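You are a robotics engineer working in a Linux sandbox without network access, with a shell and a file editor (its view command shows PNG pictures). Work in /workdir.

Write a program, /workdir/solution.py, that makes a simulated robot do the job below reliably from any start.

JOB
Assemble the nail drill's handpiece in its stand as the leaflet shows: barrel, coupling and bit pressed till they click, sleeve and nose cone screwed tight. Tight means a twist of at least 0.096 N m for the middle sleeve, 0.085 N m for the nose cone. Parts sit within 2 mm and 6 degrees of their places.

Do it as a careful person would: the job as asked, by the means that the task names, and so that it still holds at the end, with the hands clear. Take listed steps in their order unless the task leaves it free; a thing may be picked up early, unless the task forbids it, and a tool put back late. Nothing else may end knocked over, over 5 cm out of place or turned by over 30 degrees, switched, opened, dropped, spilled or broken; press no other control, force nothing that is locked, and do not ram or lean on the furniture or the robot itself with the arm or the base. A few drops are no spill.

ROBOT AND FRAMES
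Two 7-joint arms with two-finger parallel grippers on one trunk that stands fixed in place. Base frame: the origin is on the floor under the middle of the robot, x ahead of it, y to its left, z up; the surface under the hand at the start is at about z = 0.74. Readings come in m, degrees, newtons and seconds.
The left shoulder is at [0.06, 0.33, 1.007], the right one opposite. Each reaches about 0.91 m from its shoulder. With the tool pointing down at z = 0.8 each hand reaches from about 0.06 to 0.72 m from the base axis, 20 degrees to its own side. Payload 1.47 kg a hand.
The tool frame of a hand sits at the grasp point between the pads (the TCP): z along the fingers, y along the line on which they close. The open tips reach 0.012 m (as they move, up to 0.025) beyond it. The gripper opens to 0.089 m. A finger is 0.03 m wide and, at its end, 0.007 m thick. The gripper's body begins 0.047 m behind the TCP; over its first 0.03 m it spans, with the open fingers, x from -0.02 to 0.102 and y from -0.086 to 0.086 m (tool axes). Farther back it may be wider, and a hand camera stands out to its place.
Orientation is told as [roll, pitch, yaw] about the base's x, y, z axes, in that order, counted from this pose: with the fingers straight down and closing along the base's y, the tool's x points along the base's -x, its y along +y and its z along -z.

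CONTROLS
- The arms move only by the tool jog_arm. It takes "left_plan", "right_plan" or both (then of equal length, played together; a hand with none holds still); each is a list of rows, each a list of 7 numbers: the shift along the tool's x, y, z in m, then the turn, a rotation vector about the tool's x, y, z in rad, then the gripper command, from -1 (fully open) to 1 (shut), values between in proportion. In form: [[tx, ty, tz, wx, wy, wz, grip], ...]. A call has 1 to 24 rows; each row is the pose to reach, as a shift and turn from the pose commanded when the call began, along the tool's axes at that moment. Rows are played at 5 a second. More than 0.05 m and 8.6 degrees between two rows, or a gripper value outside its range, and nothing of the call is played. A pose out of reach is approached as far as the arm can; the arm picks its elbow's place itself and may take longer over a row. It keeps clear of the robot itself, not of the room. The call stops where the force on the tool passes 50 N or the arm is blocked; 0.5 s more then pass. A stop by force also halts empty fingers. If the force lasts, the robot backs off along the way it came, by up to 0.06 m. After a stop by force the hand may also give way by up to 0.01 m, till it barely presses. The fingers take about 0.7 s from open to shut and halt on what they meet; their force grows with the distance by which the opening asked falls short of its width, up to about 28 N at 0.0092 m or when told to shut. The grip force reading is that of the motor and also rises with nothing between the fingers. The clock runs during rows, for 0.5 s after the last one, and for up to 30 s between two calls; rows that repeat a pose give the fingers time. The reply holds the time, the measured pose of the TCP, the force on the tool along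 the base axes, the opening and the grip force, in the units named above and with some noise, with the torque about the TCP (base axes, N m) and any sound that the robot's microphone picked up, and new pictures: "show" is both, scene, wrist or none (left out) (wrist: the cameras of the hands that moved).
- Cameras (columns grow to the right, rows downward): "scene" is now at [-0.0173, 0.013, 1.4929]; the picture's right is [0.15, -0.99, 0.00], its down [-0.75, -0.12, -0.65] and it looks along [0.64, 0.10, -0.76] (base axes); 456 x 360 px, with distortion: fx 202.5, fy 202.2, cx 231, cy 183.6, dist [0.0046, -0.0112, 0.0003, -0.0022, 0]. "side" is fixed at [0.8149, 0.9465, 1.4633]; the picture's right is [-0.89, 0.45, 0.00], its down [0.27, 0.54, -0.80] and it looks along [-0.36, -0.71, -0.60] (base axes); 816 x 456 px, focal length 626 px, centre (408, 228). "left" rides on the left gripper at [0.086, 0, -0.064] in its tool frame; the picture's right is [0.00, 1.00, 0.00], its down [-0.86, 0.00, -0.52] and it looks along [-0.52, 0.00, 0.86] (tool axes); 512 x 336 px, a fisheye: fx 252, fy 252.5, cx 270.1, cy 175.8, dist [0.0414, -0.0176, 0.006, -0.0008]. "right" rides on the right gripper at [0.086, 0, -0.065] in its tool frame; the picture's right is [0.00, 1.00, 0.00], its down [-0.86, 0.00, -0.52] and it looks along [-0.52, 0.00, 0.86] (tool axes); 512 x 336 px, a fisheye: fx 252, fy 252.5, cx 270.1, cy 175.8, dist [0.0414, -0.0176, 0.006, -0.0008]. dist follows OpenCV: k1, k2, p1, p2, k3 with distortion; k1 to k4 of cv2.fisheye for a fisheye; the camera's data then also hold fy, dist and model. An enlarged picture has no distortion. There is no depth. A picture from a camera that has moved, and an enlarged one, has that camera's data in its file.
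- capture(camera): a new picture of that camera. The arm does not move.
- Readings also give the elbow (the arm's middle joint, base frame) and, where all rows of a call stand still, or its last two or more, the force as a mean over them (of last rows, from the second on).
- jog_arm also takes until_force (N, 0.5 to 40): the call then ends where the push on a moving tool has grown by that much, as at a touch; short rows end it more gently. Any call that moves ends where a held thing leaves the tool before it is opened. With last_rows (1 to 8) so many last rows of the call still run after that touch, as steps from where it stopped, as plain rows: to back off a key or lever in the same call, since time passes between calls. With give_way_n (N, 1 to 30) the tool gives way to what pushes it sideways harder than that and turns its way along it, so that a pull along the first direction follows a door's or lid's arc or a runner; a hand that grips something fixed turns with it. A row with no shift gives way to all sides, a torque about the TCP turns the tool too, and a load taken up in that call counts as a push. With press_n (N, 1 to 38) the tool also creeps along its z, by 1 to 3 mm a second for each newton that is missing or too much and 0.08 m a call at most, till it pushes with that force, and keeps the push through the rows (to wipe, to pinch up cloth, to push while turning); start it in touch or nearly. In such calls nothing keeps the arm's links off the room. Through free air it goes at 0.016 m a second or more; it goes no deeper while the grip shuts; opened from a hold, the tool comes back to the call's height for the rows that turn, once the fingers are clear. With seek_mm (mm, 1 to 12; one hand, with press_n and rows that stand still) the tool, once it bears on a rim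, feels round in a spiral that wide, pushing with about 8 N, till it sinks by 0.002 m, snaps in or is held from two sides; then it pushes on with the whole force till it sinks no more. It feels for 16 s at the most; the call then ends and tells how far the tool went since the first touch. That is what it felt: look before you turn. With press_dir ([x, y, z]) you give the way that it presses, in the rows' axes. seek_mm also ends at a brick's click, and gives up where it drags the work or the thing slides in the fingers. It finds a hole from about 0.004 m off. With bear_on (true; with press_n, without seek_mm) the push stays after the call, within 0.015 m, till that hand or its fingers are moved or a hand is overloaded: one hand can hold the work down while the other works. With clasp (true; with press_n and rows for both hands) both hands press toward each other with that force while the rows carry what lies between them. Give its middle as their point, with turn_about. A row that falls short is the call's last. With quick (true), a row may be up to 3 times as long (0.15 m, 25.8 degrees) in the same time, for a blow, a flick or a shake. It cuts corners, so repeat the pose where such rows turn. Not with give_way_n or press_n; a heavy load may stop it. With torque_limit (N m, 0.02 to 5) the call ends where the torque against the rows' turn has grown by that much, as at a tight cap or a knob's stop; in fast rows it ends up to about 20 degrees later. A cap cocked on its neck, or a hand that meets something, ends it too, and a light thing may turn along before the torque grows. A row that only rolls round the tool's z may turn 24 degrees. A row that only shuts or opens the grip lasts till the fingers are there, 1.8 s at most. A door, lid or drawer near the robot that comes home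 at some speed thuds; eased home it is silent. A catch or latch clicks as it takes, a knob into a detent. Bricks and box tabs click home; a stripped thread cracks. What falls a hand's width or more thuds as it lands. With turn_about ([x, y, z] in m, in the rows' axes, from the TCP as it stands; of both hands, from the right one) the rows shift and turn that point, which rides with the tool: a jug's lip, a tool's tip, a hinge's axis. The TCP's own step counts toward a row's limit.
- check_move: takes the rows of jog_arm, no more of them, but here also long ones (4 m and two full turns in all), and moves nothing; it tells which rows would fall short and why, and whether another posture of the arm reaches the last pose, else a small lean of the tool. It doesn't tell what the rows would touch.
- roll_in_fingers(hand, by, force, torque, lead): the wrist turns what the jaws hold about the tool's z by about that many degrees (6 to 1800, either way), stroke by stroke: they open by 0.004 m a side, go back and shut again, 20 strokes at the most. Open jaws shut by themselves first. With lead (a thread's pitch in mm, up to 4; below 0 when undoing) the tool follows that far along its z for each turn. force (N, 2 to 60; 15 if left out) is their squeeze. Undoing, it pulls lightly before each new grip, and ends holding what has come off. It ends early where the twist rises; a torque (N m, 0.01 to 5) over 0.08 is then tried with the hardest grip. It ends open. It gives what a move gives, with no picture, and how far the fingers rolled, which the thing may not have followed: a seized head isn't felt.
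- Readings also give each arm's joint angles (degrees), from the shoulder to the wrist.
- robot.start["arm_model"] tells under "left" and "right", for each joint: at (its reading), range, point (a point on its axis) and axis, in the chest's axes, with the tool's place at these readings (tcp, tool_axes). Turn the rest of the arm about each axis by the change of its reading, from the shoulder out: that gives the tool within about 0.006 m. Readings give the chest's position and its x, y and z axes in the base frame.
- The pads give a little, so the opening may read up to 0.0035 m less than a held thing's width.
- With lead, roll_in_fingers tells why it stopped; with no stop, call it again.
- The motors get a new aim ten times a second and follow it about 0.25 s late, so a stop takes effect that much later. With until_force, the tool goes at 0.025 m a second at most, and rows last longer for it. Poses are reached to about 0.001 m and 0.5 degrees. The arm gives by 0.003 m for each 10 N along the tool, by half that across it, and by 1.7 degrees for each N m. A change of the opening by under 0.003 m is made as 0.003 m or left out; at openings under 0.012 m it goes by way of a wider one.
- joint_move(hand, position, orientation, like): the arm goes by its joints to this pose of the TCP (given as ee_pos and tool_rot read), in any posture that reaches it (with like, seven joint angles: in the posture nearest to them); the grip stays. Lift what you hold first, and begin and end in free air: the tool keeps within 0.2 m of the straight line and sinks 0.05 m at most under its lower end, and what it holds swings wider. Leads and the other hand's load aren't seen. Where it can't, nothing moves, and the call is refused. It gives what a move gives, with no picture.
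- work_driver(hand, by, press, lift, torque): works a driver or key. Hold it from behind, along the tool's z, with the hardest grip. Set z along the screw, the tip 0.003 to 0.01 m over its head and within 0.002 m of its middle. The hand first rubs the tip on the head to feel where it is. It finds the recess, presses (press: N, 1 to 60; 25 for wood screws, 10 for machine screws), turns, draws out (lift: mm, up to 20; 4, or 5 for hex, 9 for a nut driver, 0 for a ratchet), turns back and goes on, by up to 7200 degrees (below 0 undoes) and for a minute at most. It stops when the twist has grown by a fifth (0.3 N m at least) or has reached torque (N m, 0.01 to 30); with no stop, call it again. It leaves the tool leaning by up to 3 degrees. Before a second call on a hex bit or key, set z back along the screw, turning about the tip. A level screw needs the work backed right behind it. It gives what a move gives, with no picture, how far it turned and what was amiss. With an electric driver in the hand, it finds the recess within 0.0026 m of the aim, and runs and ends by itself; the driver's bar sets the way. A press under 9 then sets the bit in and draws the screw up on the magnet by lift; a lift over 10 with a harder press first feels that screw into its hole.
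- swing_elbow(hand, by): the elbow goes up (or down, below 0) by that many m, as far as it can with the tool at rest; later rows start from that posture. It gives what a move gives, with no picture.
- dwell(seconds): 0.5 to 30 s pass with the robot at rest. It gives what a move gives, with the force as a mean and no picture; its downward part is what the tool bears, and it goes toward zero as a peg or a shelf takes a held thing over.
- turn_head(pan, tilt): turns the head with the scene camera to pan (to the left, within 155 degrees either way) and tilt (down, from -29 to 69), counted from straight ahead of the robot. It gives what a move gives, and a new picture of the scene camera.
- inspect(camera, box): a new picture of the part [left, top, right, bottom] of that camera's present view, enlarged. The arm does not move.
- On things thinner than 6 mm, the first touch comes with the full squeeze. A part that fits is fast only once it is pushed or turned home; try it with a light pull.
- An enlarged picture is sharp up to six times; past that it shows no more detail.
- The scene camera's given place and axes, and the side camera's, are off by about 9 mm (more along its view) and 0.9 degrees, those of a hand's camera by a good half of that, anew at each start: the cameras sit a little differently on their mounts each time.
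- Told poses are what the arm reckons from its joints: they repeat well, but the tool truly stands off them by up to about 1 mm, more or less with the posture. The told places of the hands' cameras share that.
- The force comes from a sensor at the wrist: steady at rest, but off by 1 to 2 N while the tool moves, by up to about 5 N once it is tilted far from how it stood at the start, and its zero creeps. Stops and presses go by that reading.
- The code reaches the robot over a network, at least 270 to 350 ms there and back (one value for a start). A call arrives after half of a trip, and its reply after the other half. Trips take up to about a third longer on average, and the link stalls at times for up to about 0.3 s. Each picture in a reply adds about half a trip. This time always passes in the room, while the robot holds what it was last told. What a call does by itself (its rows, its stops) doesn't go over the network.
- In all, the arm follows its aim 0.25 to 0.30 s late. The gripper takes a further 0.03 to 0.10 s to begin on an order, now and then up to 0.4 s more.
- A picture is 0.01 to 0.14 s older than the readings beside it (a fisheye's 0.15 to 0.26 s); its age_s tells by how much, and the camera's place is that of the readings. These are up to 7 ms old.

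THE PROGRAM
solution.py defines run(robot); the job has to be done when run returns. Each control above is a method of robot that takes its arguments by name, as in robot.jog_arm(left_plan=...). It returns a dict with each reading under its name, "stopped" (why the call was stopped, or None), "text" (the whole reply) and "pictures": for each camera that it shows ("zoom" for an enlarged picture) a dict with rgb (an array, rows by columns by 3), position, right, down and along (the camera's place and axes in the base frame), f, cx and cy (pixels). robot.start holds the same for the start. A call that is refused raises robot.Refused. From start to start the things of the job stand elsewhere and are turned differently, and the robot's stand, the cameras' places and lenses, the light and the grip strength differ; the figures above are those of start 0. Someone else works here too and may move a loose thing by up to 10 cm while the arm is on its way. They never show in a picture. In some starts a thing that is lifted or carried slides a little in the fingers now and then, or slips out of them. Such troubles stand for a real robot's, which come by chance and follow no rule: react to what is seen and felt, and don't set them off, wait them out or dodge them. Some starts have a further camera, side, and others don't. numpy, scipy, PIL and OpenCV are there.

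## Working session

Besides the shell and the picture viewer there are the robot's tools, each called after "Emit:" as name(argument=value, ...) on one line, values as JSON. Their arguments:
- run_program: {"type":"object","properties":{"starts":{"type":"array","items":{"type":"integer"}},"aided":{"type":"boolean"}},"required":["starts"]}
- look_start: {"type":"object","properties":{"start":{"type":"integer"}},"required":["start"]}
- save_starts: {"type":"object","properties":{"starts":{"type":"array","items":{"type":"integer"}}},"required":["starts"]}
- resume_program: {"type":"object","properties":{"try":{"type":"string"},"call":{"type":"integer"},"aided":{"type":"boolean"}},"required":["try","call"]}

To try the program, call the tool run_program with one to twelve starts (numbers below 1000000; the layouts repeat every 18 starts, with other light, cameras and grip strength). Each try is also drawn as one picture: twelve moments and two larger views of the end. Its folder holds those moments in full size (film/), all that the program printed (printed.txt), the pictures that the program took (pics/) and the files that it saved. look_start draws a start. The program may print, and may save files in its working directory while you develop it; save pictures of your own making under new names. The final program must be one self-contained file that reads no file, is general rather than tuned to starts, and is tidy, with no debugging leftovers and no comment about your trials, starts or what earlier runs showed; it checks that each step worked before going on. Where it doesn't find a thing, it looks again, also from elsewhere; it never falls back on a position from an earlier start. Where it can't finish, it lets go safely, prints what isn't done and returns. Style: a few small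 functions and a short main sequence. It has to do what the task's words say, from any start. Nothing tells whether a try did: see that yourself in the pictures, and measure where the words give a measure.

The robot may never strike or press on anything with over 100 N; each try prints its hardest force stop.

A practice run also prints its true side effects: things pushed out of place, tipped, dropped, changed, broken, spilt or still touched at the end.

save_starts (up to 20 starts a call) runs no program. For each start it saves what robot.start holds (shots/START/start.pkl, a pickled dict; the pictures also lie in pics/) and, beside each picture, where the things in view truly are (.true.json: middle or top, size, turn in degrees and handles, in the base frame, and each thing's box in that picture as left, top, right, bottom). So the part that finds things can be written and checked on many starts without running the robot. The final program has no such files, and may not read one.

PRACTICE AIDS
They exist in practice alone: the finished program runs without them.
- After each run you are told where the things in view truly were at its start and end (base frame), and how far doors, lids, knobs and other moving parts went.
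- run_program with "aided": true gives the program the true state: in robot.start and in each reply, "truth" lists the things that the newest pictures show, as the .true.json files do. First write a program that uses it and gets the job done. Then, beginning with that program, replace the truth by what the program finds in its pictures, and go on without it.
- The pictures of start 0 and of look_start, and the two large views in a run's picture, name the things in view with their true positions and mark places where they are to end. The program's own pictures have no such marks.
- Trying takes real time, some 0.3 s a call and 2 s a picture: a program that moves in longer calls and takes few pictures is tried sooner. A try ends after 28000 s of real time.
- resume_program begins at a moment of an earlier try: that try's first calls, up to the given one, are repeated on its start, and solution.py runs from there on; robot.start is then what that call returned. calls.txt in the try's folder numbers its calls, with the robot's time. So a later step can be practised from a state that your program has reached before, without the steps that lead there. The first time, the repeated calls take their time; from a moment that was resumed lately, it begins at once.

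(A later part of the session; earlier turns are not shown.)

Emit:
run_program(starts=[182,183,184,185,186,187,188,189,190,191,192,193])

```text
start 182: the program ran to its end; ended at 1775 s after 698 calls; force stops 0; side effects: none; picture: runs/048_start182/film.png
truly, at the start (base frame, m): handpiece stand middle [0.602, 0.0, 0.772], turned -90.0 degrees; drill motor middle [0.619, 0.225, 0.783], turned -112.0 degrees; ball bearing middle [0.642, -0.1, 0.76], turned -90.0 degrees; chuck spindle middle [0.642, -0.165, 0.777], turned -90.0 degrees; lock ring middle [0.508, -0.165, 0.758], turned 18.0 degrees; handpiece barrel middle [0.631, 0.323, 0.753], turned -16.0 degrees; shaft coupling middle [0.705, 0.022, 0.749], turned 15.0 degrees; middle sleeve middle [0.71, 0.077, 0.753], turned 11.0 degrees; nose cone middle [0.51, -0.017, 0.763], turned 140.0 degrees; carbide barrel bit middle [0.556, -0.2, 0.769], turned -90.0 degrees; handpiece lesson board middle [0.592, 0.0, 0.755], turned -90.0 degrees; leaflet middle [0.84, 0.092, 0.873], turned -90.0 degrees
truly, at the end (base frame, m): handpiece stand middle [0.602, 0.0, 0.772], turned -90.0 degrees; drill motor middle [0.602, 0.0, 0.813], turned -117.0 degrees; ball bearing middle [0.603, 0.0, 0.886], turned -98.0 degrees; chuck spindle middle [0.602, 0.0, 0.88], turned -57.0 degrees; lock ring middle [0.603, 0.0, 0.868], turned 44.0 degrees; handpiece barrel middle [0.602, 0.0, 0.797], turned 134.0 degrees; shaft coupling middle [0.602, 0.0, 0.848], turned 42.0 degrees; middle sleeve middle [0.602, 0.0, 0.852], turned 33.0 degrees; nose cone middle [0.603, 0.0, 0.892], turned 159.0 degrees; carbide barrel bit middle [0.602, 0.0, 0.914], turned 165.0 degrees; pink t-shirt middle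 [0.699, -0.417, 0.784], its own corners (two of the hem, then the upper outer ends) [[0.605, -0.425, 0.743], [0.709, -0.399, 0.742], [0.618, -0.546, 0.752], [0.63, -0.358, 0.741]], the middle of its top edge [0.809, -0.449, 0.745], 12% lying open
Trouble: a part slipped out of the fingers.
Trouble: a part slipped out of the fingers.
Trouble: a part slipped out of the fingers.
The handpiece is assembled.

start 183: the program ran to its end; ended at 1503 s after 609 calls; force stops 0; side effects: none; picture: runs/048_start183/film.png
truly, at the start (base frame, m): handpiece stand middle [0.596, 0.09, 0.772], turned -17.0 degrees; drill motor middle [0.667, 0.329, 0.783], turned 143.0 degrees; ball bearing middle [0.642, -0.05, 0.76], turned -90.0 degrees; chuck spindle middle [0.642, -0.115, 0.777], turned -90.0 degrees; lock ring middle [0.583, -0.238, 0.754], turned 37.0 degrees; handpiece barrel middle [0.544, 0.398, 0.753], turned 150.0 degrees; shaft coupling middle [0.601, 0.273, 0.755], turned 90.0 degrees; middle sleeve middle [0.737, 0.113, 0.753], turned 14.0 degrees; nose cone middle [0.674, -0.182, 0.763], turned 34.0 degrees; carbide barrel bit middle [0.556, -0.15, 0.769], turned -90.0 degrees; pink t-shirt middle [0.699, -0.367, 0.784], its own corners (two of the hem, then the upper outer ends) [[0.605, -0.375, 0.743], [0.709, -0.349, 0.742], [0.618, -0.496, 0.752], [0.63, -0.308, 0.741]], the middle of its top edge [0.809, -0.399, 0.745], 12% lying open; handpiece lesson board middle [0.592, 0.05, 0.755], turned -90.0 degrees
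truly, at the end (base frame, m): handpiece stand middle [0.596, 0.09, 0.772], turned -17.0 degrees; drill motor middle [0.596, 0.09, 0.814], turned 99.0 degrees; ball bearing middle [0.596, 0.091, 0.886], turned -78.0 degrees; chuck spindle middle [0.596, 0.09, 0.88], turned -90.0 degrees; lock ring middle [0.596, 0.091, 0.868], turned -176.0 degrees; handpiece barrel middle [0.596, 0.09, 0.797], turned 70.0 degrees; shaft coupling middle [0.596, 0.09, 0.848], turned 152.0 degrees; middle sleeve middle [0.596, 0.09, 0.852], turned -62.0 degrees; nose cone middle [0.596, 0.091, 0.892], turned 65.0 degrees; carbide barrel bit middle [0.596, 0.09, 0.915], turned -77.0 degrees; pink t-shirt middle [0.699, -0.367, 0.784], its own corners (two of the hem, then the upper outer ends) [[0.605, -0.375, 0.743], [0.709, -0.349, 0.742], [0.618, -0.496, 0.752], [0.63, -0.308, 0.741]], the middle of its top edge [0.809, -0.399, 0.745], 12% lying open
The handpiece is assembled.

start 184: the program ran to its end; ended at 1675 s after 705 calls; force stops 0; side effects: none; picture: runs/048_start184/film.png
truly, at the start (base frame, m): handpiece stand middle [0.63, -0.005, 0.772], turned -14.0 degrees; drill motor middle [0.673, 0.331, 0.774], turned 31.0 degrees; ball bearing middle [0.642, -0.1, 0.76], turned -90.0 degrees; chuck spindle middle [0.642, -0.165, 0.777], turned -90.0 degrees; lock ring middle [0.62, -0.29, 0.754], turned 91.0 degrees; handpiece barrel middle [0.668, 0.277, 0.762], turned -139.0 degrees; shaft coupling middle [0.706, 0.19, 0.746], turned -162.0 degrees; middle sleeve middle [0.601, 0.224, 0.762], turned 150.0 degrees; nose cone middle [0.505, 0.035, 0.763], turned -122.0 degrees; handpiece lesson board middle [0.592, 0.0, 0.755], turned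 -90.0 degrees; pink t-shirt middle [0.699, -0.417, 0.784], its own corners (two of the hem, then the upper outer ends) [[0.605, -0.425, 0.743], [0.709, -0.399, 0.742], [0.618, -0.546, 0.752], [0.63, -0.358, 0.741]], the middle of its top edge [0.809, -0.449, 0.745], 12% lying open
truly, at the end (base frame, m): handpiece stand middle [0.63, -0.005, 0.772], turned -14.0 degrees; drill motor middle [0.63, -0.005, 0.813], turned -41.0 degrees; ball bearing middle [0.63, -0.005, 0.886], turned -85.0 degrees; chuck spindle middle [0.63, -0.004, 0.879], turned -27.0 degrees; lock ring middle [0.63, -0.005, 0.868], turned -109.0 degrees; handpiece barrel middle [0.63, -0.005, 0.797], turned 100.0 degrees; shaft coupling middle [0.63, -0.005, 0.848], turned 81.0 degrees; middle sleeve middle [0.63, -0.005, 0.852], turned -105.0 degrees; nose cone middle [0.63, -0.005, 0.892], turned -123.0 degrees; carbide barrel bit middle [0.63, -0.004, 0.914], turned 167.0 degrees; pink t-shirt middle [0.699, -0.417, 0.784], its own corners (two of the hem, then the upper outer ends) [[0.605, -0.425, 0.743], [0.709, -0.399, 0.742], [0.618, -0.546, 0.752], [0.63, -0.358, 0.741]], the middle of its top edge [0.809, -0.449, 0.745], 12% lying open
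The handpiece is assembled.

start 185: the program ran to its end; ended at 1603 s after 632 calls; force stops 0; side effects: none; picture: runs/048_start185/film.png
truly, at the start (base frame, m): handpiece stand middle [0.618, 0.033, 0.772], turned 17.0 degrees; drill motor middle [0.548, 0.19, 0.783], turned 145.0 degrees; ball bearing middle [0.643, -0.099, 0.76], turned -89.0 degrees; chuck spindle middle [0.643, -0.164, 0.777], turned -90.0 degrees; lock ring middle [0.639, -0.276, 0.758], turned 98.0 degrees; handpiece barrel middle [0.79, 0.264, 0.753], turned -10.0 degrees; shaft coupling middle [0.588, -0.075, 0.755], turned 174.0 degrees; middle sleeve middle [0.679, 0.172, 0.763], turned -73.0 degrees; nose cone middle [0.572, -0.169, 0.763], turned 165.0 degrees; carbide barrel bit middle [0.559, -0.199, 0.769], turned -89.0 degrees; handpiece lesson board middle [0.592, 0.001, 0.755], turned -90.0 degrees; leaflet middle [0.849, 0.012, 0.873], turned -90.0 degrees; pink t-shirt middle [0.699, -0.417, 0.784], its own corners (two of the hem, then the upper outer ends) [[0.605, -0.425, 0.743], [0.709, -0.399, 0.742], [0.618, -0.546, 0.752], [0.63, -0.358, 0.741]], the middle of its top edge [0.809, -0.449, 0.745], 12% lying open
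truly, at the end (base frame, m): handpiece stand middle [0.618, 0.033, 0.772], turned 17.0 degrees; drill motor middle [0.618, 0.033, 0.813], turned 82.0 degrees; ball bearing middle [0.618, 0.034, 0.886], turned -79.0 degrees; chuck spindle middle [0.618, 0.034, 0.88], turned -48.0 degrees; lock ring middle [0.618, 0.033, 0.868], turned 165.0 degrees; handpiece barrel middle [0.618, 0.033, 0.797], turned 79.0 degrees; shaft coupling middle [0.618, 0.033, 0.848], turned -134.0 degrees; middle sleeve middle [0.618, 0.033, 0.852], turned 97.0 degrees; nose cone middle [0.618, 0.033, 0.892], turned 154.0 degrees; carbide barrel bit middle [0.618, 0.034, 0.915], turned -63.0 degrees; pink t-shirt middle [0.699, -0.417, 0.784], its own corners (two of the hem, then the upper outer ends) [[0.605, -0.425, 0.743], [0.709, -0.399, 0.742], [0.618, -0.546, 0.752], [0.63, -0.358, 0.741]], the middle of its top edge [0.809, -0.449, 0.745], 12% lying open
The handpiece is assembled.

start 186: the program ran to its end; ended at 1670 s after 668 calls; force stops 0; side effects: none; picture: runs/048_start186/film.png
truly, at the start (base frame, m): handpiece stand middle [0.602, 0.1, 0.772], turned -90.0 degrees; drill motor middle [0.685, 0.341, 0.783], turned -26.0 degrees; ball bearing middle [0.642, 0.0, 0.76], turned -90.0 degrees; chuck spindle middle [0.642, -0.065, 0.777], turned -90.0 degrees; lock ring middle [0.509, 0.005, 0.758], turned -91.0 degrees; handpiece barrel middle [0.597, 0.369, 0.762], turned 13.0 degrees; shaft coupling middle [0.715, 0.08, 0.746], turned 26.0 degrees; middle sleeve middle [0.716, 0.167, 0.754], turned 14.0 degrees; nose cone middle [0.726, -0.145, 0.751], turned -40.0 degrees; carbide barrel bit middle [0.556, -0.1, 0.769], turned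 -90.0 degrees; handpiece lesson board middle [0.592, 0.1, 0.755], turned -90.0 degrees; pink t-shirt middle [0.699, -0.317, 0.784], its own corners (two of the hem, then the upper outer ends) [[0.605, -0.325, 0.743], [0.709, -0.299, 0.742], [0.618, -0.446, 0.752], [0.63, -0.258, 0.741]], the middle of its top edge [0.809, -0.349, 0.745], 12% lying open
truly, at the end (base frame, m): handpiece stand middle [0.602, 0.1, 0.772], turned -90.0 degrees; drill motor middle [0.602, 0.1, 0.814], turned -66.0 degrees; ball bearing middle [0.602, 0.099, 0.886], turned -121.0 degrees; chuck spindle middle [0.602, 0.1, 0.88], turned -70.0 degrees; lock ring middle [0.602, 0.099, 0.868], turned -89.0 degrees; handpiece barrel middle [0.602, 0.1, 0.797], turned 131.0 degrees; shaft coupling middle [0.602, 0.1, 0.848], turned 103.0 degrees; middle sleeve middle [0.602, 0.1, 0.852], turned 68.0 degrees; nose cone middle [0.602, 0.099, 0.892], turned -116.0 degrees; carbide barrel bit middle [0.602, 0.099, 0.915], turned -101.0 degrees; pink t-shirt middle [0.699, -0.317, 0.784], its own corners (two of the hem, then the upper outer ends) [[0.605, -0.325, 0.743], [0.709, -0.299, 0.742], [0.618, -0.446, 0.752], [0.63, -0.258, 0.741]], the middle of its top edge [0.809, -0.349, 0.745], 12% lying open
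The handpiece is assembled.

start 187: the program ran to its end; ended at 1497 s after 605 calls; force stops 0; side effects: none; picture: runs/048_start187/film.png
truly, at the start (base frame, m): handpiece stand middle [0.602, 0.05, 0.772], turned -90.0 degrees; drill motor middle [0.542, 0.307, 0.783], turned 3.0 degrees; ball bearing middle [0.642, -0.05, 0.76], turned -90.0 degrees; chuck spindle middle [0.642, -0.115, 0.777], turned -90.0 degrees; lock ring middle [0.535, -0.12, 0.758], turned 6.0 degrees; handpiece barrel middle [0.658, 0.351, 0.753], turned 13.0 degrees; shaft coupling middle [0.707, 0.149, 0.746], turned -95.0 degrees; middle sleeve middle [0.618, 0.241, 0.763], turned -86.0 degrees; nose cone middle [0.577, 0.19, 0.763], turned -147.0 degrees; carbide barrel bit middle [0.556, -0.15, 0.769], turned -90.0 degrees; handpiece lesson board middle [0.592, 0.05, 0.755], turned -90.0 degrees; pink t-shirt middle [0.699, -0.367, 0.784], its own corners (two of the hem, then the upper outer ends) [[0.605, -0.375, 0.743], [0.709, -0.349, 0.742], [0.618, -0.496, 0.752], [0.63, -0.308, 0.741]], the middle of its top edge [0.809, -0.399, 0.745], 12% lying open
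truly, at the end (base frame, m): handpiece stand middle [0.602, 0.05, 0.772], turned -90.0 degrees; drill motor middle [0.602, 0.051, 0.813], turned -53.0 degrees; ball bearing middle [0.602, 0.05, 0.886], turned -55.0 degrees; chuck spindle middle [0.602, 0.051, 0.88], turned -115.0 degrees; lock ring middle [0.602, 0.05, 0.868], turned 13.0 degrees; handpiece barrel middle [0.602, 0.05, 0.797], turned 121.0 degrees; shaft coupling middle [0.602, 0.051, 0.849], turned 86.0 degrees; middle sleeve middle [0.602, 0.05, 0.852], turned 163.0 degrees; nose cone middle [0.602, 0.05, 0.892], turned 34.0 degrees; carbide barrel bit middle [0.602, 0.051, 0.914], turned -67.0 degrees; pink t-shirt middle [0.699, -0.367, 0.784], its own corners (two of the hem, then the upper outer ends) [[0.605, -0.375, 0.743], [0.709, -0.349, 0.742], [0.618, -0.496, 0.752], [0.63, -0.308, 0.741]], the middle of its top edge [0.809, -0.399, 0.745], 12% lying open
Trouble: the fingers missed the coupling.
The handpiece is assembled.

start 188: the program ran to its end; ended at 1516 s after 634 calls; force stops 0; side effects: none; picture: runs/048_start188/film.png
truly, at the start (base frame, m): handpiece stand middle [0.652, 0.05, 0.772], turned -90.0 degrees; drill motor middle [0.769, 0.372, 0.774], turned -132.0 degrees; ball bearing middle [0.692, -0.05, 0.76], turned -90.0 degrees; chuck spindle middle [0.692, -0.115, 0.777], turned -90.0 degrees; lock ring middle [0.591, -0.098, 0.758], turned 143.0 degrees; handpiece barrel middle [0.637, 0.328, 0.762], turned -111.0 degrees; shaft coupling middle [0.649, -0.055, 0.755], turned -65.0 degrees; middle sleeve middle [0.649, 0.17, 0.763], turned -39.0 degrees; nose cone middle [0.608, -0.043, 0.763], turned 113.0 degrees; carbide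 barrel bit middle [0.606, -0.15, 0.769], turned -90.0 degrees; handpiece lesson board middle [0.642, 0.05, 0.755], turned -90.0 degrees
truly, at the end (base frame, m): handpiece stand middle [0.652, 0.05, 0.772], turned -90.0 degrees; drill motor middle [0.652, 0.05, 0.813], turned -169.0 degrees; ball bearing middle [0.652, 0.05, 0.886], turned -62.0 degrees; chuck spindle middle [0.651, 0.05, 0.879], turned -75.0 degrees; lock ring middle [0.652, 0.05, 0.868], turned 159.0 degrees; handpiece barrel middle [0.652, 0.05, 0.797], turned 98.0 degrees; shaft coupling middle [0.652, 0.05, 0.848], turned 86.0 degrees; middle sleeve middle [0.652, 0.05, 0.852], turned -158.0 degrees; nose cone middle [0.652, 0.05, 0.892], turned 159.0 degrees; carbide barrel bit middle [0.651, 0.05, 0.914], turned -96.0 degrees
Trouble: the nose cone is not where it was.
The handpiece is assembled.

start 189: the program ran to its end; ended at 1551 s after 624 calls; force stops 0; side effects: none; picture: runs/048_start189/film.png
truly, at the start (base frame, m): handpiece stand middle [0.608, 0.002, 0.772], turned -89.0 degrees; drill motor middle [0.613, 0.349, 0.774], turned -151.0 degrees; ball bearing middle [0.649, -0.098, 0.76], turned -89.0 degrees; chuck spindle middle [0.649, -0.163, 0.777], turned -89.0 degrees; lock ring middle [0.52, -0.095, 0.758], turned -14.0 degrees; handpiece barrel middle [0.54, 0.2, 0.762], turned 96.0 degrees; shaft coupling middle [0.622, 0.139, 0.755], turned -138.0 degrees; middle sleeve middle [0.683, 0.168, 0.763], turned -79.0 degrees; nose cone middle [0.533, -0.178, 0.763], turned -166.0 degrees; pink t-shirt middle [0.699, -0.417, 0.784], its own corners (two of the hem, then the upper outer ends) [[0.605, -0.425, 0.743], [0.709,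 -0.399, 0.742], [0.618, -0.546, 0.752], [0.63, -0.358, 0.741]], the middle of its top edge [0.809, -0.449, 0.745], 12% lying open; handpiece lesson board middle [0.598, 0.002, 0.755], turned -89.0 degrees; leaflet middle [0.857, -0.061, 0.873], turned -97.0 degrees
truly, at the end (base frame, m): handpiece stand middle [0.608, 0.002, 0.772], turned -90.0 degrees; drill motor middle [0.608, 0.001, 0.813], turned 175.0 degrees; ball bearing middle [0.608, 0.001, 0.886], turned -93.0 degrees; chuck spindle middle [0.609, 0.001, 0.88], turned -83.0 degrees; lock ring middle [0.608, 0.001, 0.868], turned 29.0 degrees; handpiece barrel middle [0.608, 0.002, 0.797], turned -127.0 degrees; shaft coupling middle [0.608, 0.001, 0.848], turned 85.0 degrees; middle sleeve middle [0.608, 0.001, 0.852], turned 112.0 degrees; nose cone middle [0.608, 0.001, 0.892], turned -126.0 degrees; carbide barrel bit middle [0.609, 0.001, 0.915], turned 141.0 degrees; pink t-shirt middle [0.699, -0.417, 0.784], its own corners (two of the hem, then the upper outer ends) [[0.605, -0.425, 0.743], [0.709, -0.399, 0.742], [0.618, -0.546, 0.752], [0.63, -0.358, 0.741]], the middle of its top edge [0.809, -0.449, 0.745], 12% lying open
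The handpiece is assembled.

start 190: the program ran to its end; ended at 1650 s after 695 calls; force stops 0; side effects: none; picture: runs/048_start190/film.png
truly, at the start (base frame, m): handpiece stand middle [0.602, 0.0, 0.772], turned -90.0 degrees; drill motor middle [0.603, 0.226, 0.783], turned 144.0 degrees; ball bearing middle [0.642, -0.1, 0.76], turned -90.0 degrees; chuck spindle middle [0.642, -0.165, 0.777], turned -90.0 degrees; lock ring middle [0.687, -0.237, 0.758], turned -131.0 degrees; handpiece barrel middle [0.705, 0.356, 0.753], turned -100.0 degrees; shaft coupling middle [0.706, 0.204, 0.746], turned -74.0 degrees; middle sleeve middle [0.611, 0.136, 0.763], turned -103.0 degrees; nose cone middle [0.66, -0.31, 0.752], turned -3.0 degrees; carbide barrel bit middle [0.556, -0.2, 0.769], turned -90.0 degrees; handpiece lesson board middle [0.592, 0.0, 0.755], turned -90.0 degrees
truly, at the end (base frame, m): handpiece stand middle [0.602, 0.0, 0.772], turned -90.0 degrees; drill motor middle [0.602, 0.0, 0.813], turned 127.0 degrees; ball bearing middle [0.602, 0.0, 0.886], turned -50.0 degrees; chuck spindle middle [0.602, 0.0, 0.88], turned -64.0 degrees; lock ring middle [0.602, 0.0, 0.868], turned -91.0 degrees; handpiece barrel middle [0.602, 0.0, 0.797], turned 169.0 degrees; shaft coupling middle [0.602, 0.0, 0.848], turned 81.0 degrees; middle sleeve middle [0.602, 0.0, 0.852], turned -164.0 degrees; nose cone middle [0.602, 0.0, 0.892], turned 167.0 degrees; carbide barrel bit middle [0.602, 0.0, 0.914], turned 128.0 degrees; pink t-shirt middle [0.699, -0.417, 0.783], its own corners (two of the hem, then the upper outer ends) [[0.605, -0.425, 0.743], [0.709, -0.399, 0.742], [0.618, -0.546, 0.752], [0.63, -0.358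, 0.741]], the middle of its top edge [0.809, -0.449, 0.745], 12% lying open
Trouble: a part slipped out of the fingers.
The handpiece is assembled.

start 191: the program ran to its end; ended at 1573 s after 644 calls; force stops 0; side effects: none; picture: runs/048_start191/film.png
truly, at the start (base frame, m): handpiece stand middle [0.634, -0.057, 0.772], turned -115.0 degrees; drill motor middle [0.596, 0.269, 0.774], turned 41.0 degrees; ball bearing middle [0.642, -0.15, 0.76], turned -90.0 degrees; chuck spindle middle [0.642, -0.215, 0.777], turned -90.0 degrees; lock ring middle [0.634, -0.317, 0.758], turned 20.0 degrees; handpiece barrel middle [0.764, 0.16, 0.753], turned 141.0 degrees; shaft coupling middle [0.71, 0.077, 0.746], turned -142.0 degrees; middle sleeve middle [0.597, 0.101, 0.763], turned 162.0 degrees; nose cone middle [0.528, -0.234, 0.763], turned 95.0 degrees; carbide barrel bit middle [0.556, -0.25, 0.769], turned -90.0 degrees; handpiece lesson board middle [0.592, -0.05, 0.755], turned -90.0 degrees
truly, at the end (base frame, m): handpiece stand middle [0.634, -0.057, 0.772], turned -115.0 degrees; drill motor middle [0.634, -0.056, 0.813], turned 33.0 degrees; ball bearing middle [0.634, -0.056, 0.886], turned -48.0 degrees; chuck spindle middle [0.633, -0.056, 0.88], turned -127.0 degrees; lock ring middle [0.634, -0.057, 0.868], turned 7.0 degrees; handpiece barrel middle [0.634, -0.057, 0.797], turned -167.0 degrees; shaft coupling middle [0.634, -0.056, 0.848], turned 68.0 degrees; middle sleeve middle [0.634, -0.056, 0.852], turned 121.0 degrees; nose cone middle [0.634, -0.056, 0.892], turned 31.0 degrees; carbide barrel bit middle [0.633, -0.056, 0.915], turned 139.0 degrees; pink t-shirt middle [0.699, -0.467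, 0.784], its own corners (two of the hem, then the upper outer ends) [[0.605, -0.475, 0.743], [0.709, -0.449, 0.742], [0.618, -0.596, 0.752], [0.63, -0.408, 0.741]], the middle of its top edge [0.809, -0.499, 0.745], 12% lying open
The handpiece is assembled.

start 192: the program ran to its end; ended at 1644 s after 683 calls; force stops 0; side effects: none; picture: runs/048_start192/film.png
truly, at the start (base frame, m): handpiece stand middle [0.684, -0.054, 0.772], turned -165.0 degrees; drill motor middle [0.789, 0.231, 0.774], turned 155.0 degrees; ball bearing middle [0.692, -0.15, 0.76], turned -90.0 degrees; chuck spindle middle [0.692, -0.215, 0.777], turned -90.0 degrees; lock ring middle [0.612, -0.159, 0.758], turned 58.0 degrees; handpiece barrel middle [0.587, 0.156, 0.762], turned 79.0 degrees; shaft coupling middle [0.667, 0.149, 0.755], turned -108.0 degrees; middle sleeve middle [0.767, 0.091, 0.754], turned 2.0 degrees; nose cone middle [0.529, -0.196, 0.754], turned -28.0 degrees; carbide barrel bit middle [0.606, -0.25, 0.769], turned -90.0 degrees; handpiece lesson board middle [0.642, -0.05, 0.755], turned -90.0 degrees
truly, at the end (base frame, m): handpiece stand middle [0.684, -0.054, 0.772], turned -165.0 degrees; drill motor middle [0.685, -0.054, 0.814], turned 108.0 degrees; ball bearing middle [0.685, -0.054, 0.886], turned 25.0 degrees; chuck spindle middle [0.685, -0.054, 0.88], turned -57.0 degrees; lock ring middle [0.685, -0.054, 0.868], turned 40.0 degrees; handpiece barrel middle [0.684, -0.054, 0.797], turned 149.0 degrees; shaft coupling middle [0.685, -0.054, 0.848], turned 90.0 degrees; middle sleeve middle [0.685, -0.054, 0.852], turned -96.0 degrees; nose cone middle [0.685, -0.054, 0.892], turned -65.0 degrees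; carbide barrel bit middle [0.686, -0.054, 0.914], turned 92.0 degrees
Trouble: the bearing sits askew.
The handpiece is assembled.

start 193: the program ran to its end; ended at 1572 s after 646 calls; force stops 0; side effects: none; picture: runs/048_start193/film.png
truly, at the start (base frame, m): handpiece stand middle [0.691, 0.126, 0.772], turned -162.0 degrees; drill motor middle [0.631, 0.298, 0.783], turned -27.0 degrees; ball bearing middle [0.692, 0.0, 0.76], turned -90.0 degrees; chuck spindle middle [0.692, -0.065, 0.777], turned -90.0 degrees; lock ring middle [0.66, -0.127, 0.758], turned -177.0 degrees; handpiece barrel middle [0.722, 0.491, 0.753], turned 62.0 degrees; shaft coupling middle [0.644, 0.027, 0.755], turned -167.0 degrees; middle sleeve middle [0.739, -0.072, 0.762], turned 59.0 degrees; nose cone middle [0.555, 0.192, 0.763], turned 178.0 degrees; carbide barrel bit middle [0.606, -0.1, 0.769], turned -90.0 degrees; handpiece lesson board middle [0.642, 0.1, 0.755], turned -90.0 degrees
truly, at the end (base frame, m): handpiece stand middle [0.691, 0.126, 0.772], turned -162.0 degrees; drill motor middle [0.691, 0.126, 0.813], turned -53.0 degrees; ball bearing middle [0.691, 0.126, 0.886], turned -131.0 degrees; chuck spindle middle [0.691, 0.126, 0.88], turned -141.0 degrees; lock ring middle [0.691, 0.126, 0.868], turned 172.0 degrees; handpiece barrel middle [0.691, 0.126, 0.797], turned -172.0 degrees; shaft coupling middle [0.691, 0.126, 0.848], turned 132.0 degrees; middle sleeve middle [0.691, 0.126, 0.852], turned 129.0 degrees; nose cone middle [0.691, 0.126, 0.892], turned -9.0 degrees; carbide barrel bit middle [0.691, 0.126, 0.914], turned -87.0 degrees
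The handpiece is assembled.
```

View /workdir/runs/048_start182/film.png

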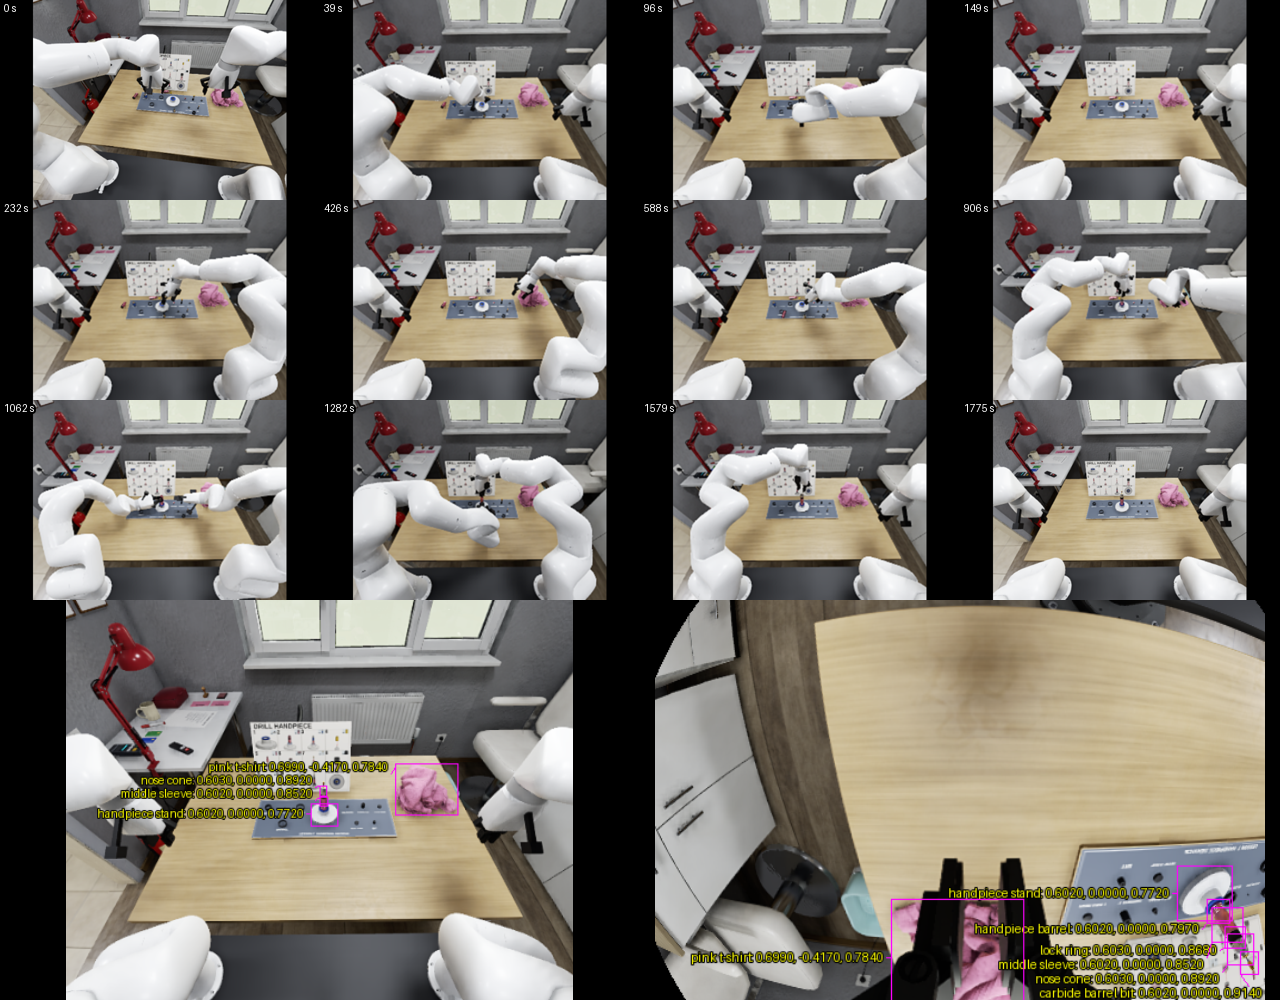

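```bash
cd /workdir && ls runs/048_start182 && head -c 1500 runs/048_start182/calls.txt && grep -n "roll_in\|torque_limit" runs/048_start182/calls.txt | cut -c1-260 | head -30
```

```text
calls.txt
film
film.png
pics
printed.txt
solution.py
1 4.0 s joint_move
2 8.1 s joint_move
3 12.1 s joint_move
4 16.1 s joint_move
5 17.5 s turn_head
6 18.0 s inspect
7 22.6 s joint_move
8 26.4 s joint_move
9 26.7 s inspect
10 32.5 s joint_move
11 32.8 s inspect
12 39.2 s joint_move
13 39.6 s inspect
14 43.5 s joint_move
15 46.8 s joint_move
16 47.1 s inspect
17 49.0 s jog_arm
18 51.7 s joint_move
19 54.4 s joint_move
20 55.6 s jog_arm
21 56.0 s inspect
22 59.6 s joint_move
23 62.8 s joint_move
24 66.6 s joint_move
25 70.4 s joint_move
26 70.7 s inspect
27 75.4 s joint_move
28 75.7 s inspect
29 81.0 s joint_move
30 81.4 s inspect
31 85.2 s joint_move
32 88.6 s joint_move
33 89.0 s inspect
34 90.9 s jog_arm
35 93.6 s joint_move
36 96.2 s joint_move
37 97.5 s jog_arm
38 97.8 s inspect
39 100.3 s joint_move
40 102.4 s joint_move
41 102.8 s inspect
42 107.0 s joint_move
43 109.8 s joint_move
44 110.2 s inspect
45 113.8 s joint_move
46 115.8 s joint_move
47 116.2 s inspect
48 120.5 s joint_move
49 120.8 s inspect
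50 134.0 s joint_move
51 134.3 s inspect
52 140.9 s joint_move
53 141.2 s inspect
54 143.6 s joint_move
55 143.9 s inspect
56 148.8 s joint_move
57 152.7 s joint_move
58 155.7 s joint_move
59 156.0 s inspect
60 168.1 s jog_arm
61 171.8 s joint_move
62 173.1 s jog_arm
63 173.4 s inspect
64 179.0 s joint_move
65 179.4 s inspect
66 192.0 s jog_arm
67 195.6 s joint_move
68 196.9 s jog_arm
69 197.3 s inspect
70 205.0 s joint_move
71 208.7 s joint_move
72 212.5 s joint_move
73 216.2 s joint_move
74 216.6 s inspect
75 219.8 s join449:449 1154.3 s roll_in_fingers
450:450 1199.7 s roll_in_fingers
651:651 1645.8 s roll_in_fingers
652:652 1683.8 s roll_in_fingers
```

```bash
cd /workdir && sed -n 1230,1648p solution.py
```

```text
    arm.jog(opening=opening)
    arm.reach([above], bench.solids(), room=0)
    blinds = hand_solids(arm.tool, arm.opening) + bench.solids(without=part)
    view = arm.picture(part.middle(where), part.length + 0.03)
    seen, score = fit(part, where, [view], 0.0015, 1.5, 0.0003, blinds)
    bench.lose(part, part.middle(where))
    if score < 0.9 * part.clear:
        raise Trouble(f"the {part.name} is not where it was")
    tool = seen @ inverse(where) @ tool
    if not arm.jog(tool @ pose([0, 0, -0.025]), pace=0.005, until_force=8)["stopped"]:
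        arm.jog(tool, pace=0.003, until_force=6)
    if norm((arm.tool - tool)[:3, 3]) < 3.5 * MM:
        arm.jog(opening=0, hold=1)
    if not -3.5 * MM < arm.opening - part.width < 2 * MM:
        arm.jog(opening=opening)
        arm.jog(above, pace=0.01)
        raise Trouble(f"the fingers missed the {part.name}")
    take_hold(arm, part, seen)
    lift(arm, bench, part)


def let_go(arm, part):
    """Opens the fingers a little and draws the hand away."""
    arm.held, arm.load = None, np.zeros((0, 4))
    arm.jog(opening=part.width + 8 * MM, hold=1)
    arm.jog(pose(0.05 * UP) @ arm.tool @ pose([0, 0, -0.015]), pace=0.012)


def put_down(arm, bench, part, docks):
    """Sets the held part down in the easiest of several poses, sooner in the first ones."""
    goals = docks @ inverse(arm.held)
    low = hand_room(goals, part.width, bench.solids(), docks[0][:3, 3]) < -MM
    park(arm.other, bench)
    costs = 3 * goals[:, 2, 2] + 50 * low + np.linspace(0, 4, len(docks))
    goal = goals[arm.reach(pose(0.04 * UP) @ goals, bench.solids(), costs, room=0.005)]
    arm.jog(pose(-2 * MM * UP) @ goal, pace=0.002, until_force=5)
    bench.lose(part, part.middle(arm.tool @ arm.held))
    let_go(arm, part)


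def fetch(rig, bench, part):
    """Takes a part up in a grasp that suits the stack, by way of the table if need be, and gives the arm that has it."""
    for detour in (6, 12, 18):
        find(rig, bench, part)
        arm, grasp, docks = plan_pick(rig, bench, part, detour)
        bench.shunned.append(grasp[0])
        pick(arm, bench, part, *grasp)
        bench.shunned.clear()
        if docks is None:
            return arm
        put_down(arm, bench, part, docks)
    raise Trouble(f"the {part.name} could not be fetched")


def free_hands(rig, bench, part):
    """Puts a part that is still held down, or notes where it slipped out."""
    for arm in rig.arms:
        if arm.held is not None and arm.opening < 1.2 * MM:
            bench.lose(part, part.middle(arm.tool @ arm.held))
            arm.held, arm.load = None, np.zeros((0, 4))
            arm.jog(opening=0.04)
        if arm.held is not None:
            arm.jog(arm.shifted((bench.drop(part) + 0.01) * UP), pace=0.01)
            put_down(arm, bench, part, np.array([*standing_docks(bench, part),
                                                 *lying_docks(bench, part, range(0, 360, 30)), arm.source]))


# ---------------------------------------------------------------- work at the stack

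LEANS = (0, 8, 16)


def inward(arm, place):
    """The level direction from a place toward an arm's shoulder."""
    return unit((arm.chain.points[0] - place) * [1, 1, 0])


def upright_at(arm, place):
    """The tool's pose that stands the held part on a place with the least turn: upright, or leaning inward a little
    where the arm would else be nearly stretched."""
    goals = np.array([along(place, UP + lean * inward(arm, place), (arm.tool @ arm.held)[:3, 0]) @ inverse(arm.held)
                      for lean in (0, 0.02, 0.04, 0.06, 0.08)])
    bends = arm.chain.solve(goals, np.array([arm.joints] * len(goals)))[0][:, 3]
    return goals[np.minimum(bends, np.radians(38)).argmax()]


def foot_height(arm, bench):
    return (arm.tool @ arm.held - bench.stand)[2, 3]


def watch(arm, bench, part):
    """Points a hand's camera at the top of the stack from its own side and low down, at a wide angle to where it was,
    and so that the other hand hides little of a part that it holds. The nose cone's flanks mirror the fingers,
    so that is watched from below, where its mouth shows."""
    target, holder = bench.on_axis(bench.top()), arm.other
    elevations = (-18, -10, -2) if part is CONE and holder.held is not None else (6, -2, 16)
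    offsets = grid(range(-10, 111, 10), elevations)
    directions = np.array([heading(180 - arm.side * azimuth, elevation) for azimuth, elevation in offsets])
    costs = 9 * (directions @ unit((arm.tool @ arm.CAMERA)[:3, 3] - target)) ** 2 + ((offsets[:, 1] - elevations[0]) / 12) ** 2
    if holder.held is not None:
        hand = hand_solids(holder.tool, holder.opening)
        shown = np.sqrt([1 + len(part.outline(holder.tool @ holder.held, target + 0.22 * way, hand)[0]) for way in directions])
        costs += 6 * (1 - shown / shown.max())
    aim(arm, bench, target, directions, 0.22, costs + 0.5 * RANDOM.random(len(costs)))


def side_view(arm, bench, part, where):
    """A picture of a part on or over the stack, with the mouth of its host."""
    mouth = bench.fitted[part.host] + part.host.length
    low, high = min(mouth, part.entry) - 0.027, (where - bench.stand)[2, 3] + part.length + 0.01
    view = arm.picture(bench.on_axis((low + high) / 2), high - low)
    return registered(view, bench, part, where, arm.other)


def registered(view, bench, part, where, holder):
    """The view with its camera shifted till the mouth of a part's host shows where it is reckoned to be, as the stack
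    may lean a little."""
    host = part.host
    mouth, (right, down, ahead) = bench.on_axis(bench.fitted[host] + host.length), view.camera[:3, :3].T
    blinds = hand_solids(holder.tool, holder.opening) + part.solids(where)
    guides = [other for other in bench.fitted if other is host or other not in (part, STAND, BARREL, MOTOR, COUPLING)]
    points, lines = map(np.concatenate, zip(*(guide.outline(pose(bench.on_axis(bench.fitted[guide])), view.eye,
                                                            blinds + bench.stack(guide))
                                              for guide in guides)))
    spreads = [[[*shift * right, 0, 0, 0], [*shift / 2 * down, 0, 0, 0], [0, 0, 0, *ahead * (0.005 if host is STAND else 0.02)]]
               for shift in (2 * MM, 5 * MM)]
    moved, score = max((align(lambda at, _: (apply(at, points), lines @ at[:3, :3].T), pose(), mouth, [view], spread, rounds=18)
                        for spread in spreads), key=last)
    if score < 0.16:
        raise Trouble(f"the {host.name} is not where it was")
    view.camera = pose(mouth - apply(moved, mouth)) @ view.camera
    return view


def foot_fitted(part, where, views, blinds):
    """A part's pose, shifted till its foot suits each of the views in turn. A match far off is a finger's edge."""
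    def foot(at, eye):
        points, lines = part.outline(at, eye, blinds, count=700)
        low = (points - at[:3, 3]) @ at[:3, 2] < 4 * MM
        return points[low], lines[low]

    for view in views:
        side = unit(np.cross(where[:3, 3] - view.eye, UP))
        spreads = [[[*shift * side, 0, 0, 0], [0, 0, 0.5 * MM, 0, 0, 0]] for shift in (0.7 * MM, 2 * MM)]
        seen, score = max((align(foot, where, where[:3, 3], [view], spread, rounds=15, tries=200)
                           for spread in spreads), key=last)
        if score > 0.1 and norm((seen - where)[:2, 3]) < part.radius / 4:
            where = pose((seen - where)[:3, 3] * [1, 1, 0.5]) @ where
    return where


def observe(arm, bench, part):
    """Measures, in two pictures from the other hand, how the held part hangs over its host, and tells by how much that
    differs from what was reckoned. It may have slid between the pads."""
    where, views = arm.tool @ arm.held, []
    for _ in range(2):
        if views or not arm.other.sees(where[:3, 3]):
            watch(arm.other, bench, part)
        views.append(side_view(arm.other, bench, part, where))
    blinds, (x, y, z) = hand_solids(arm.tool, arm.opening) + bench.stack(), arm.tool[:3, :3].T
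    spreads = [[[*slide * x, 0, 0, 0], [*1.5 * MM * y, 0, 0, 0], [*slide * z, 0, 0, 0], [0, 0, 0, *20 * slide * y],
                [0, 0, 0, *0.015 * unit(np.cross(y, where[:3, 2]))]] for slide in (1.2 * MM, 2 * MM, 4 * MM, 4 * MM)]
    results = [align(lambda at, eye: part.outline(at, eye, blinds), where, part.middle(where), views, spread, rounds=18)
               for spread in spreads]
    seen, score = max(results, key=lambda result: result[1] / (1 + norm(part.middle(result[0] - where)) / part.length))
    if part in (COUPLING, SLEEVE, RING, CONE) and foot_height(arm, bench) > bench.top():
        seen = foot_fitted(part, seen, views, blinds)
    if score < 0.18:
        return np.inf
    arm.held = inverse(arm.tool) @ seen
    return norm(apply(seen - where, [[0, 0, 0], [0, 0, 0.03]]), axis=1).max()


def line_up(arm, bench, part):
    """Holds the part upright just over the stack: a little short of its axis, as the arm yields outward when it pushes.
    The joints move in steps, so it takes some tries to come close."""
    for _ in range(3):
        change = observe(arm, bench, part)
        seated = upright_at(arm, bench.on_axis(part.seat + part.slack))
        if hand_room(seated[None], part.width, bench.solids(), seated[:3, 3])[0] < -5 * MM:
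            raise Trouble(f"the {part.name} sits too far askew in the fingers")
        arm.jog(upright_at(arm, bench.on_axis(bench.top() + 7 * MM)), pace=0.004)
        if change < 4 * MM:
            break
    else:
        raise Trouble(f"the {part.name} was not made out in the fingers")
    place = bench.on_axis(bench.top()) + 0.3 * MM * inward(arm, bench.on_axis(0))
    for height in (3.5, 2, 3, 1.5, 2.5, 1.5):
        arm.jog(upright_at(arm, place + height * MM * UP), pace=0.002)
        miss = norm((arm.tool @ arm.held)[:2, 3] - place[:2])
        if miss < 0.35 * MM and height < 3.5:
            break
    if miss > 2.5 * MM:
        raise Trouble(f"the {part.name} was not brought over the stack")


def push_down(arm, target, most):
    """Pushes down toward a place, harder and harder up to a force, till something clicks. The arm yields sideways under
    the load: that is made up for, so as not to drag the stack. Gives the shift that takes one newton off again."""
    clicks, hardest, aside = arm.rig.clicks, 1.0, np.zeros(3)
    for _ in range(23):
        back = np.clip(target - arm.tool[:3, 3], -1.5 * MM, 1.5 * MM) * [1, 1, 0]
        stopped = arm.jog(arm.shifted(back - np.clip((most - arm.push) / 4, 1, 3.5) * MM * UP), pace=0.002)["stopped"]
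        hardest, aside = max(hardest, arm.push), aside + back * (arm.push > 2)
        if stopped or arm.rig.clicks > clicks or arm.push > most or arm.tool[2, 3] < target[2]:
            break
    return arm.GIVE - aside / hardest


def lower(arm, bench, part):
    """Lowers the held part till it bears, feels round if that is on a rim, pushes a snug part in far enough to stay,
    and tells whether it has gone in."""
    def past_seat():
        return arm.shifted((part.seat - 2.5 * MM - foot_height(arm, bench)) * UP)

    clicks, mouth, give = arm.rig.clicks, part.entry + 1.5 * MM * part.snug, arm.GIVE
    arm.tare()
    arm.jog(past_seat(), pace=0.0014, until_force=6)
    if foot_height(arm, bench) > part.entry:
        spiral = [arm.shifted(1.4 * MM * min(1, step / 4, (24 - step) / 8) * heading(45 * step)) for step in range(1, 25)]
        arm.jog(*spiral, press_n=max(1, 4 + arm.unloaded), press_dir=(-UP @ arm.tool[:3, :3]).tolist())
    if arm.rig.clicks == clicks and part.inverted[0] < foot_height(arm, bench) < part.inverted[1]:
        arm.held, arm.source = flipped(part, arm.held), flipped(part, arm.source)
        raise Trouble(f"the {part.name} is upside down")
    for force in (20, 24, 28) if part is COUPLING else (13, 13, 16):
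        if part.snug and arm.rig.clicks == clicks and foot_height(arm, bench) < mouth:
            give = push_down(arm, past_seat()[:3, 3], force)
        for _ in range(5):
            if arm.push > 1.5:
                arm.jog(arm.shifted(0.56 * arm.push * give))
        if part is BEARING:  # the fingers hide it in its seat
            break
        if abs(foot_height(arm, bench) - part.entry) < 3 * MM:
            observe(arm, bench, part)
        if not part.entry < foot_height(arm, bench) < mouth:
            break
    return foot_height(arm, bench) < mouth


def insert(arm, bench, part):
    """Brings the held part over the stack, puts it into its host and lets go; tells whether it clicked."""
    drop, clicks = bench.drop(part), arm.rig.clicks
    goals = docks_at(bench.on_axis(part.seat + drop)) @ inverse(arm.held)
    seated = pose(-drop * UP) @ goals
    cramped = hand_room(pose(part.slack * UP) @ seated, part.width, bench.solids(), bench.on_axis(0.1)) < -MM
    far = arm.chain.postures(seated, bench.solids())[1] == np.inf
    arm.reach(goals, bench.solids() + [bench.layer(drop)], sprawl(arm, goals) + 9 * cramped + 9 * far, room=MM)
    for _ in range(5):
        line_up(arm, bench, part)
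        if lower(arm, bench, part):
            break
        arm.jog(arm.shifted((bench.top() + 8 * MM - foot_height(arm, bench)) * UP), pace=0.005)
    else:
        raise Trouble(f"the {part.name} does not go in")
    bench.fitted[part] = max(part.seat, foot_height(arm, bench))
    let_go(arm, part)
    return arm.rig.clicks > clicks


def measure(arm, bench, part):
    """Finds from the side how far a part that was put on the stack stands over its seat."""
    for attempt in range(3):
        if attempt or not arm.sees(bench.on_axis(bench.top())):
            watch(arm, bench, part)
        view = side_view(arm, bench, part, pose(bench.on_axis(bench.fitted[part])))
        blinds = hand_solids(arm.other.tool, arm.other.opening) + bench.stack(without=part)
        where, score = max((fit(part, pose(bench.on_axis(height)), [view], 0.0006, 1.5, 0.002, blinds, rounds=18)
                            for height in (part.seat, part.seat + 4 * MM, bench.fitted[part])), key=last)
        height = (where - bench.stand)[2, 3]
        coloured = part is BEARING or part.likeness(where, [view], blinds) > 0.55  # its seal doesn't show from the side
        if score > 0.23 and coloured and height > part.seat - 3 * MM:
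            bench.fitted[part] = height
            return height - part.seat
    bench.lose(part, bench.on_axis(0))
    raise Trouble(f"the {part.name} is not on the stack")


def off_centre(bench, part, where, views):
    """How far views from above show a part's foot to be from the axis of its host, if they show the host."""
    halfway = pose((where - bench.stand)[:3, 3] * [0.5, 0.5, 0] + bench.on_axis(part.host.seat))
    host, score = fit(part.host, halfway, views, 0.0015, 1, 0.0005, bench.stack(without=part.host), rounds=18)
    return norm(apply(inverse(host), where[:3, 3])[:2]) * (score > 0.25)


def tips_at(place, azimuth, lean, opening):
    """The tool's pose with the fingertips at a place, pointing down or leaning toward the robot to reach farther."""
    return pose(place) @ turn([0, 1, 0], -lean) @ pose(axes=TOOL_DOWN) @ turn(UP, azimuth) @ pose([0, 0, -fingertip(opening)])


def straighten(arm, bench, part, azimuths):
    """Pinches a part that leans on the stack from several sides in turn."""
    opening = part.width + 0.02
    for azimuth in azimuths:
        arm.jog(tips_at(bench.on_axis(bench.fitted[part] + 3 * MM), azimuth, 0, part.width),
                opening=opening, pace=0.005, until_force=6)
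        arm.jog(opening=0, hold=1)
        arm.jog(opening=opening, hold=1)
    arm.jog(arm.shifted((part.length + 0.03) * UP), pace=0.012)


def over_stack(rig, bench, part, opening):
    """Brings the hand that reaches best over the topmost part. Gives its arm, the middle of the part, and the tool's azimuth."""
    where, options = pose(bench.on_axis(bench.fitted[part])), grid(range(0, 360, 30), LEANS)
    goals = np.array([tips_at(bench.on_axis(bench.top() + 0.03), *option, opening) for option in options])
    arm = min(rig.arms, key=lambda each: (each.chain.postures(goals, bench.solids())[1] + options[:, 1] / 2).min())
    park(arm.other, bench)
    best = arm.reach(goals, bench.solids(), options[:, 1] / 2, room=0.01)
    arm.jog(opening=max(opening, 0.03))
    goal, views, blinds = goals[best], [], bench.stack(without=part)
    quarter = -90 * np.sign(arm.joints[6] * arm.chain.forward(arm.joints[None])[2][0, 6] @ goal[:3, 2])
    for spin in (quarter, 0):
        arm.jog(goal @ turn(UP, spin))
        views.append(arm.picture(part.middle(where), part.length + 0.04))
        views[-1].ignored = views[-1].cover(hand_solids(arm.tool, arm.opening), MM)
    seen, score = max((fit(part, start, views, 0.0015, 8 * (start is not where), 0.001, blinds, rounds=18)
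                       for start in cocked(part, where)), key=last)
    if score < 0.17:
        raise Trouble(f"the {part.name} was not made out from above")
    if angle(seen[:3, 2], UP) > 10 or (part in (COUPLING, BEARING, BIT) and off_centre(bench, part, seen, views) > 2.2 * MM):
        if part is COUPLING:  # pulling it off would lift the motor out
            straighten(arm, bench, part, [options[best, 0], options[best, 0] + quarter])
        else:
            del bench.fitted[part]
            bench.loose[part] = seen
        raise Trouble(f"the {part.name} sits askew")
    arm.jog(opening=opening)
    return arm, part.middle(seen), options[best, 0]


def press(rig, bench, part, again):
    """Pushes a part home with the fingertips, astride the spindle for the ring. Gives the arm and whether the part has
    clicked or, if it is not one that clicks, was felt to be home."""
    opening = part.width - 3 * MM if part is RING else 0.0
    arm, middle, azimuth = over_stack(rig, bench, part, opening)
    goals = np.array([tips_at(middle + part.length / 2 * UP, azimuth, lean, opening) for lean in LEANS])
    reached = arm.chain.solve(pose(5 * MM * UP) @ goals, np.array([arm.joints] * len(goals)))[1]
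    goal = goals[reached.argmax()] @ pose([0, 3.5 * MM if part is BIT else 0, 0])
    home, clicks = (goal[:3, 3] - middle + bench.on_axis(part.seat + part.length / 2))[2], rig.clicks
    arm.tare()
    arm.jog(pose(5 * MM * UP) @ goal, pace=0.005, until_force=8)
    give = push_down(arm, np.r_[goal[:2, 3], home - 4 * MM], 43 if part.clicks or again else 35 if part.snug else 18)
    done = rig.clicks > clicks if part.clicks else arm.tool[2, 3] - home < (2 if again else 1) * MM
    arm.jog(arm.shifted(arm.push * give), arm.shifted(arm.push * give + 0.025 * UP), pace=0.006)
    return arm, done


def screw(rig, bench, part, again):
    """Turns a part down its thread till the twist is well over what it needs, drawing a stack that leans upright;
    gives the arm and whether it got there."""
    opening = part.width + 9 * MM
    arm, middle, azimuth = over_stack(rig, bench, part, opening)
    height = max(part.grip[0] + 1.5 * MM, part.grip[1] - 0.016) - part.length / 2
    goal = tips_at(middle + np.r_[0.6 * (bench.stand[:3, 3] - middle)[:2], height], azimuth, 0, opening)
    arm.jog(pose(0.012 * UP) @ goal, goal, pace=0.004, until_force=6)
    if again:
        rig.call("roll_in_fingers", hand=arm.name, by=-360, force=40, lead=-PITCH)
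    for _ in range(3):
        stopped = rig.call("roll_in_fingers", hand=arm.name, by=900, force=20, torque=1.35 * part.tight, lead=PITCH)["stopped"]
        if stopped:
            break
    arm.jog(opening=opening)
    arm.jog(arm.shifted((bench.top() - bench.fitted[part] + 0.02) * UP), pace=0.012)
    return arm, "torque" in (stopped or "")


def assemble(rig, bench, part):
    """Puts a part in its place and makes it fast, going over a step again where it did not work."""
    free, placed, fast, efforts = not (part.snug or part.tight), False, False, 0
    for attempt in range(15):
        try:
            free_hands(rig, bench, part)
            if attempt % 3 == 2:
                calibrate(rig, bench)
            if part in bench.fitted and efforts >= 3:
                loosen(nearer(rig, bench.on_axis(0)), bench, part)
            if part not in bench.fitted:
                arm = fetch(rig, bench, part)
                fast, placed, efforts = insert(arm, bench, part), True, 0
                if measure(arm.other, bench, part) < TOLERANCE and (fast or free):
                    return True
            efforts += 1
            arm, done = (screw if part.tight else press)(rig, bench, part, again=efforts > 1)
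            fast = done or (fast and part.clicks)
            if measure(arm, bench, part) < TOLERANCE and fast:
                return True
            raise Trouble(f"the {part.name} is not home")
        except Trouble as trouble:
            print(f"Trouble: {trouble}.")
            if isinstance(trouble, Missing):
                if not placed:
                    break
                bench.fitted[part], placed, efforts = part.seat, False, 0  # it may be on the stack after all
    with contextlib.suppress(Trouble):
        free_hands(rig, bench, part)
    return False


def prepare(rig, bench):
    """Finds the stand and the parts; tells whether the stand was found."""
    for _ in range(3):
        try:
            get_bearings(rig, bench)
            search(rig, bench, LEAFLET_ORDER)
            return True
        except Trouble as trouble:
            print(f"Trouble: {trouble}.")
    return False


def run(robot):
    rig, bench, undone = Rig(robot), Bench(), list(LEAFLET_ORDER)
    if prepare(rig, bench):
        while undone and assemble(rig, bench, undone[0]):
            bench.fitted[undone[0]] = undone[0].seat
            undone.pop(0)
    for arm in rig.arms:
        with contextlib.suppress(Trouble):
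            park(arm, bench)
    print("Not fitted: " + ", ".join(part.name for part in undone) if undone else "The handpiece is assembled.")
```

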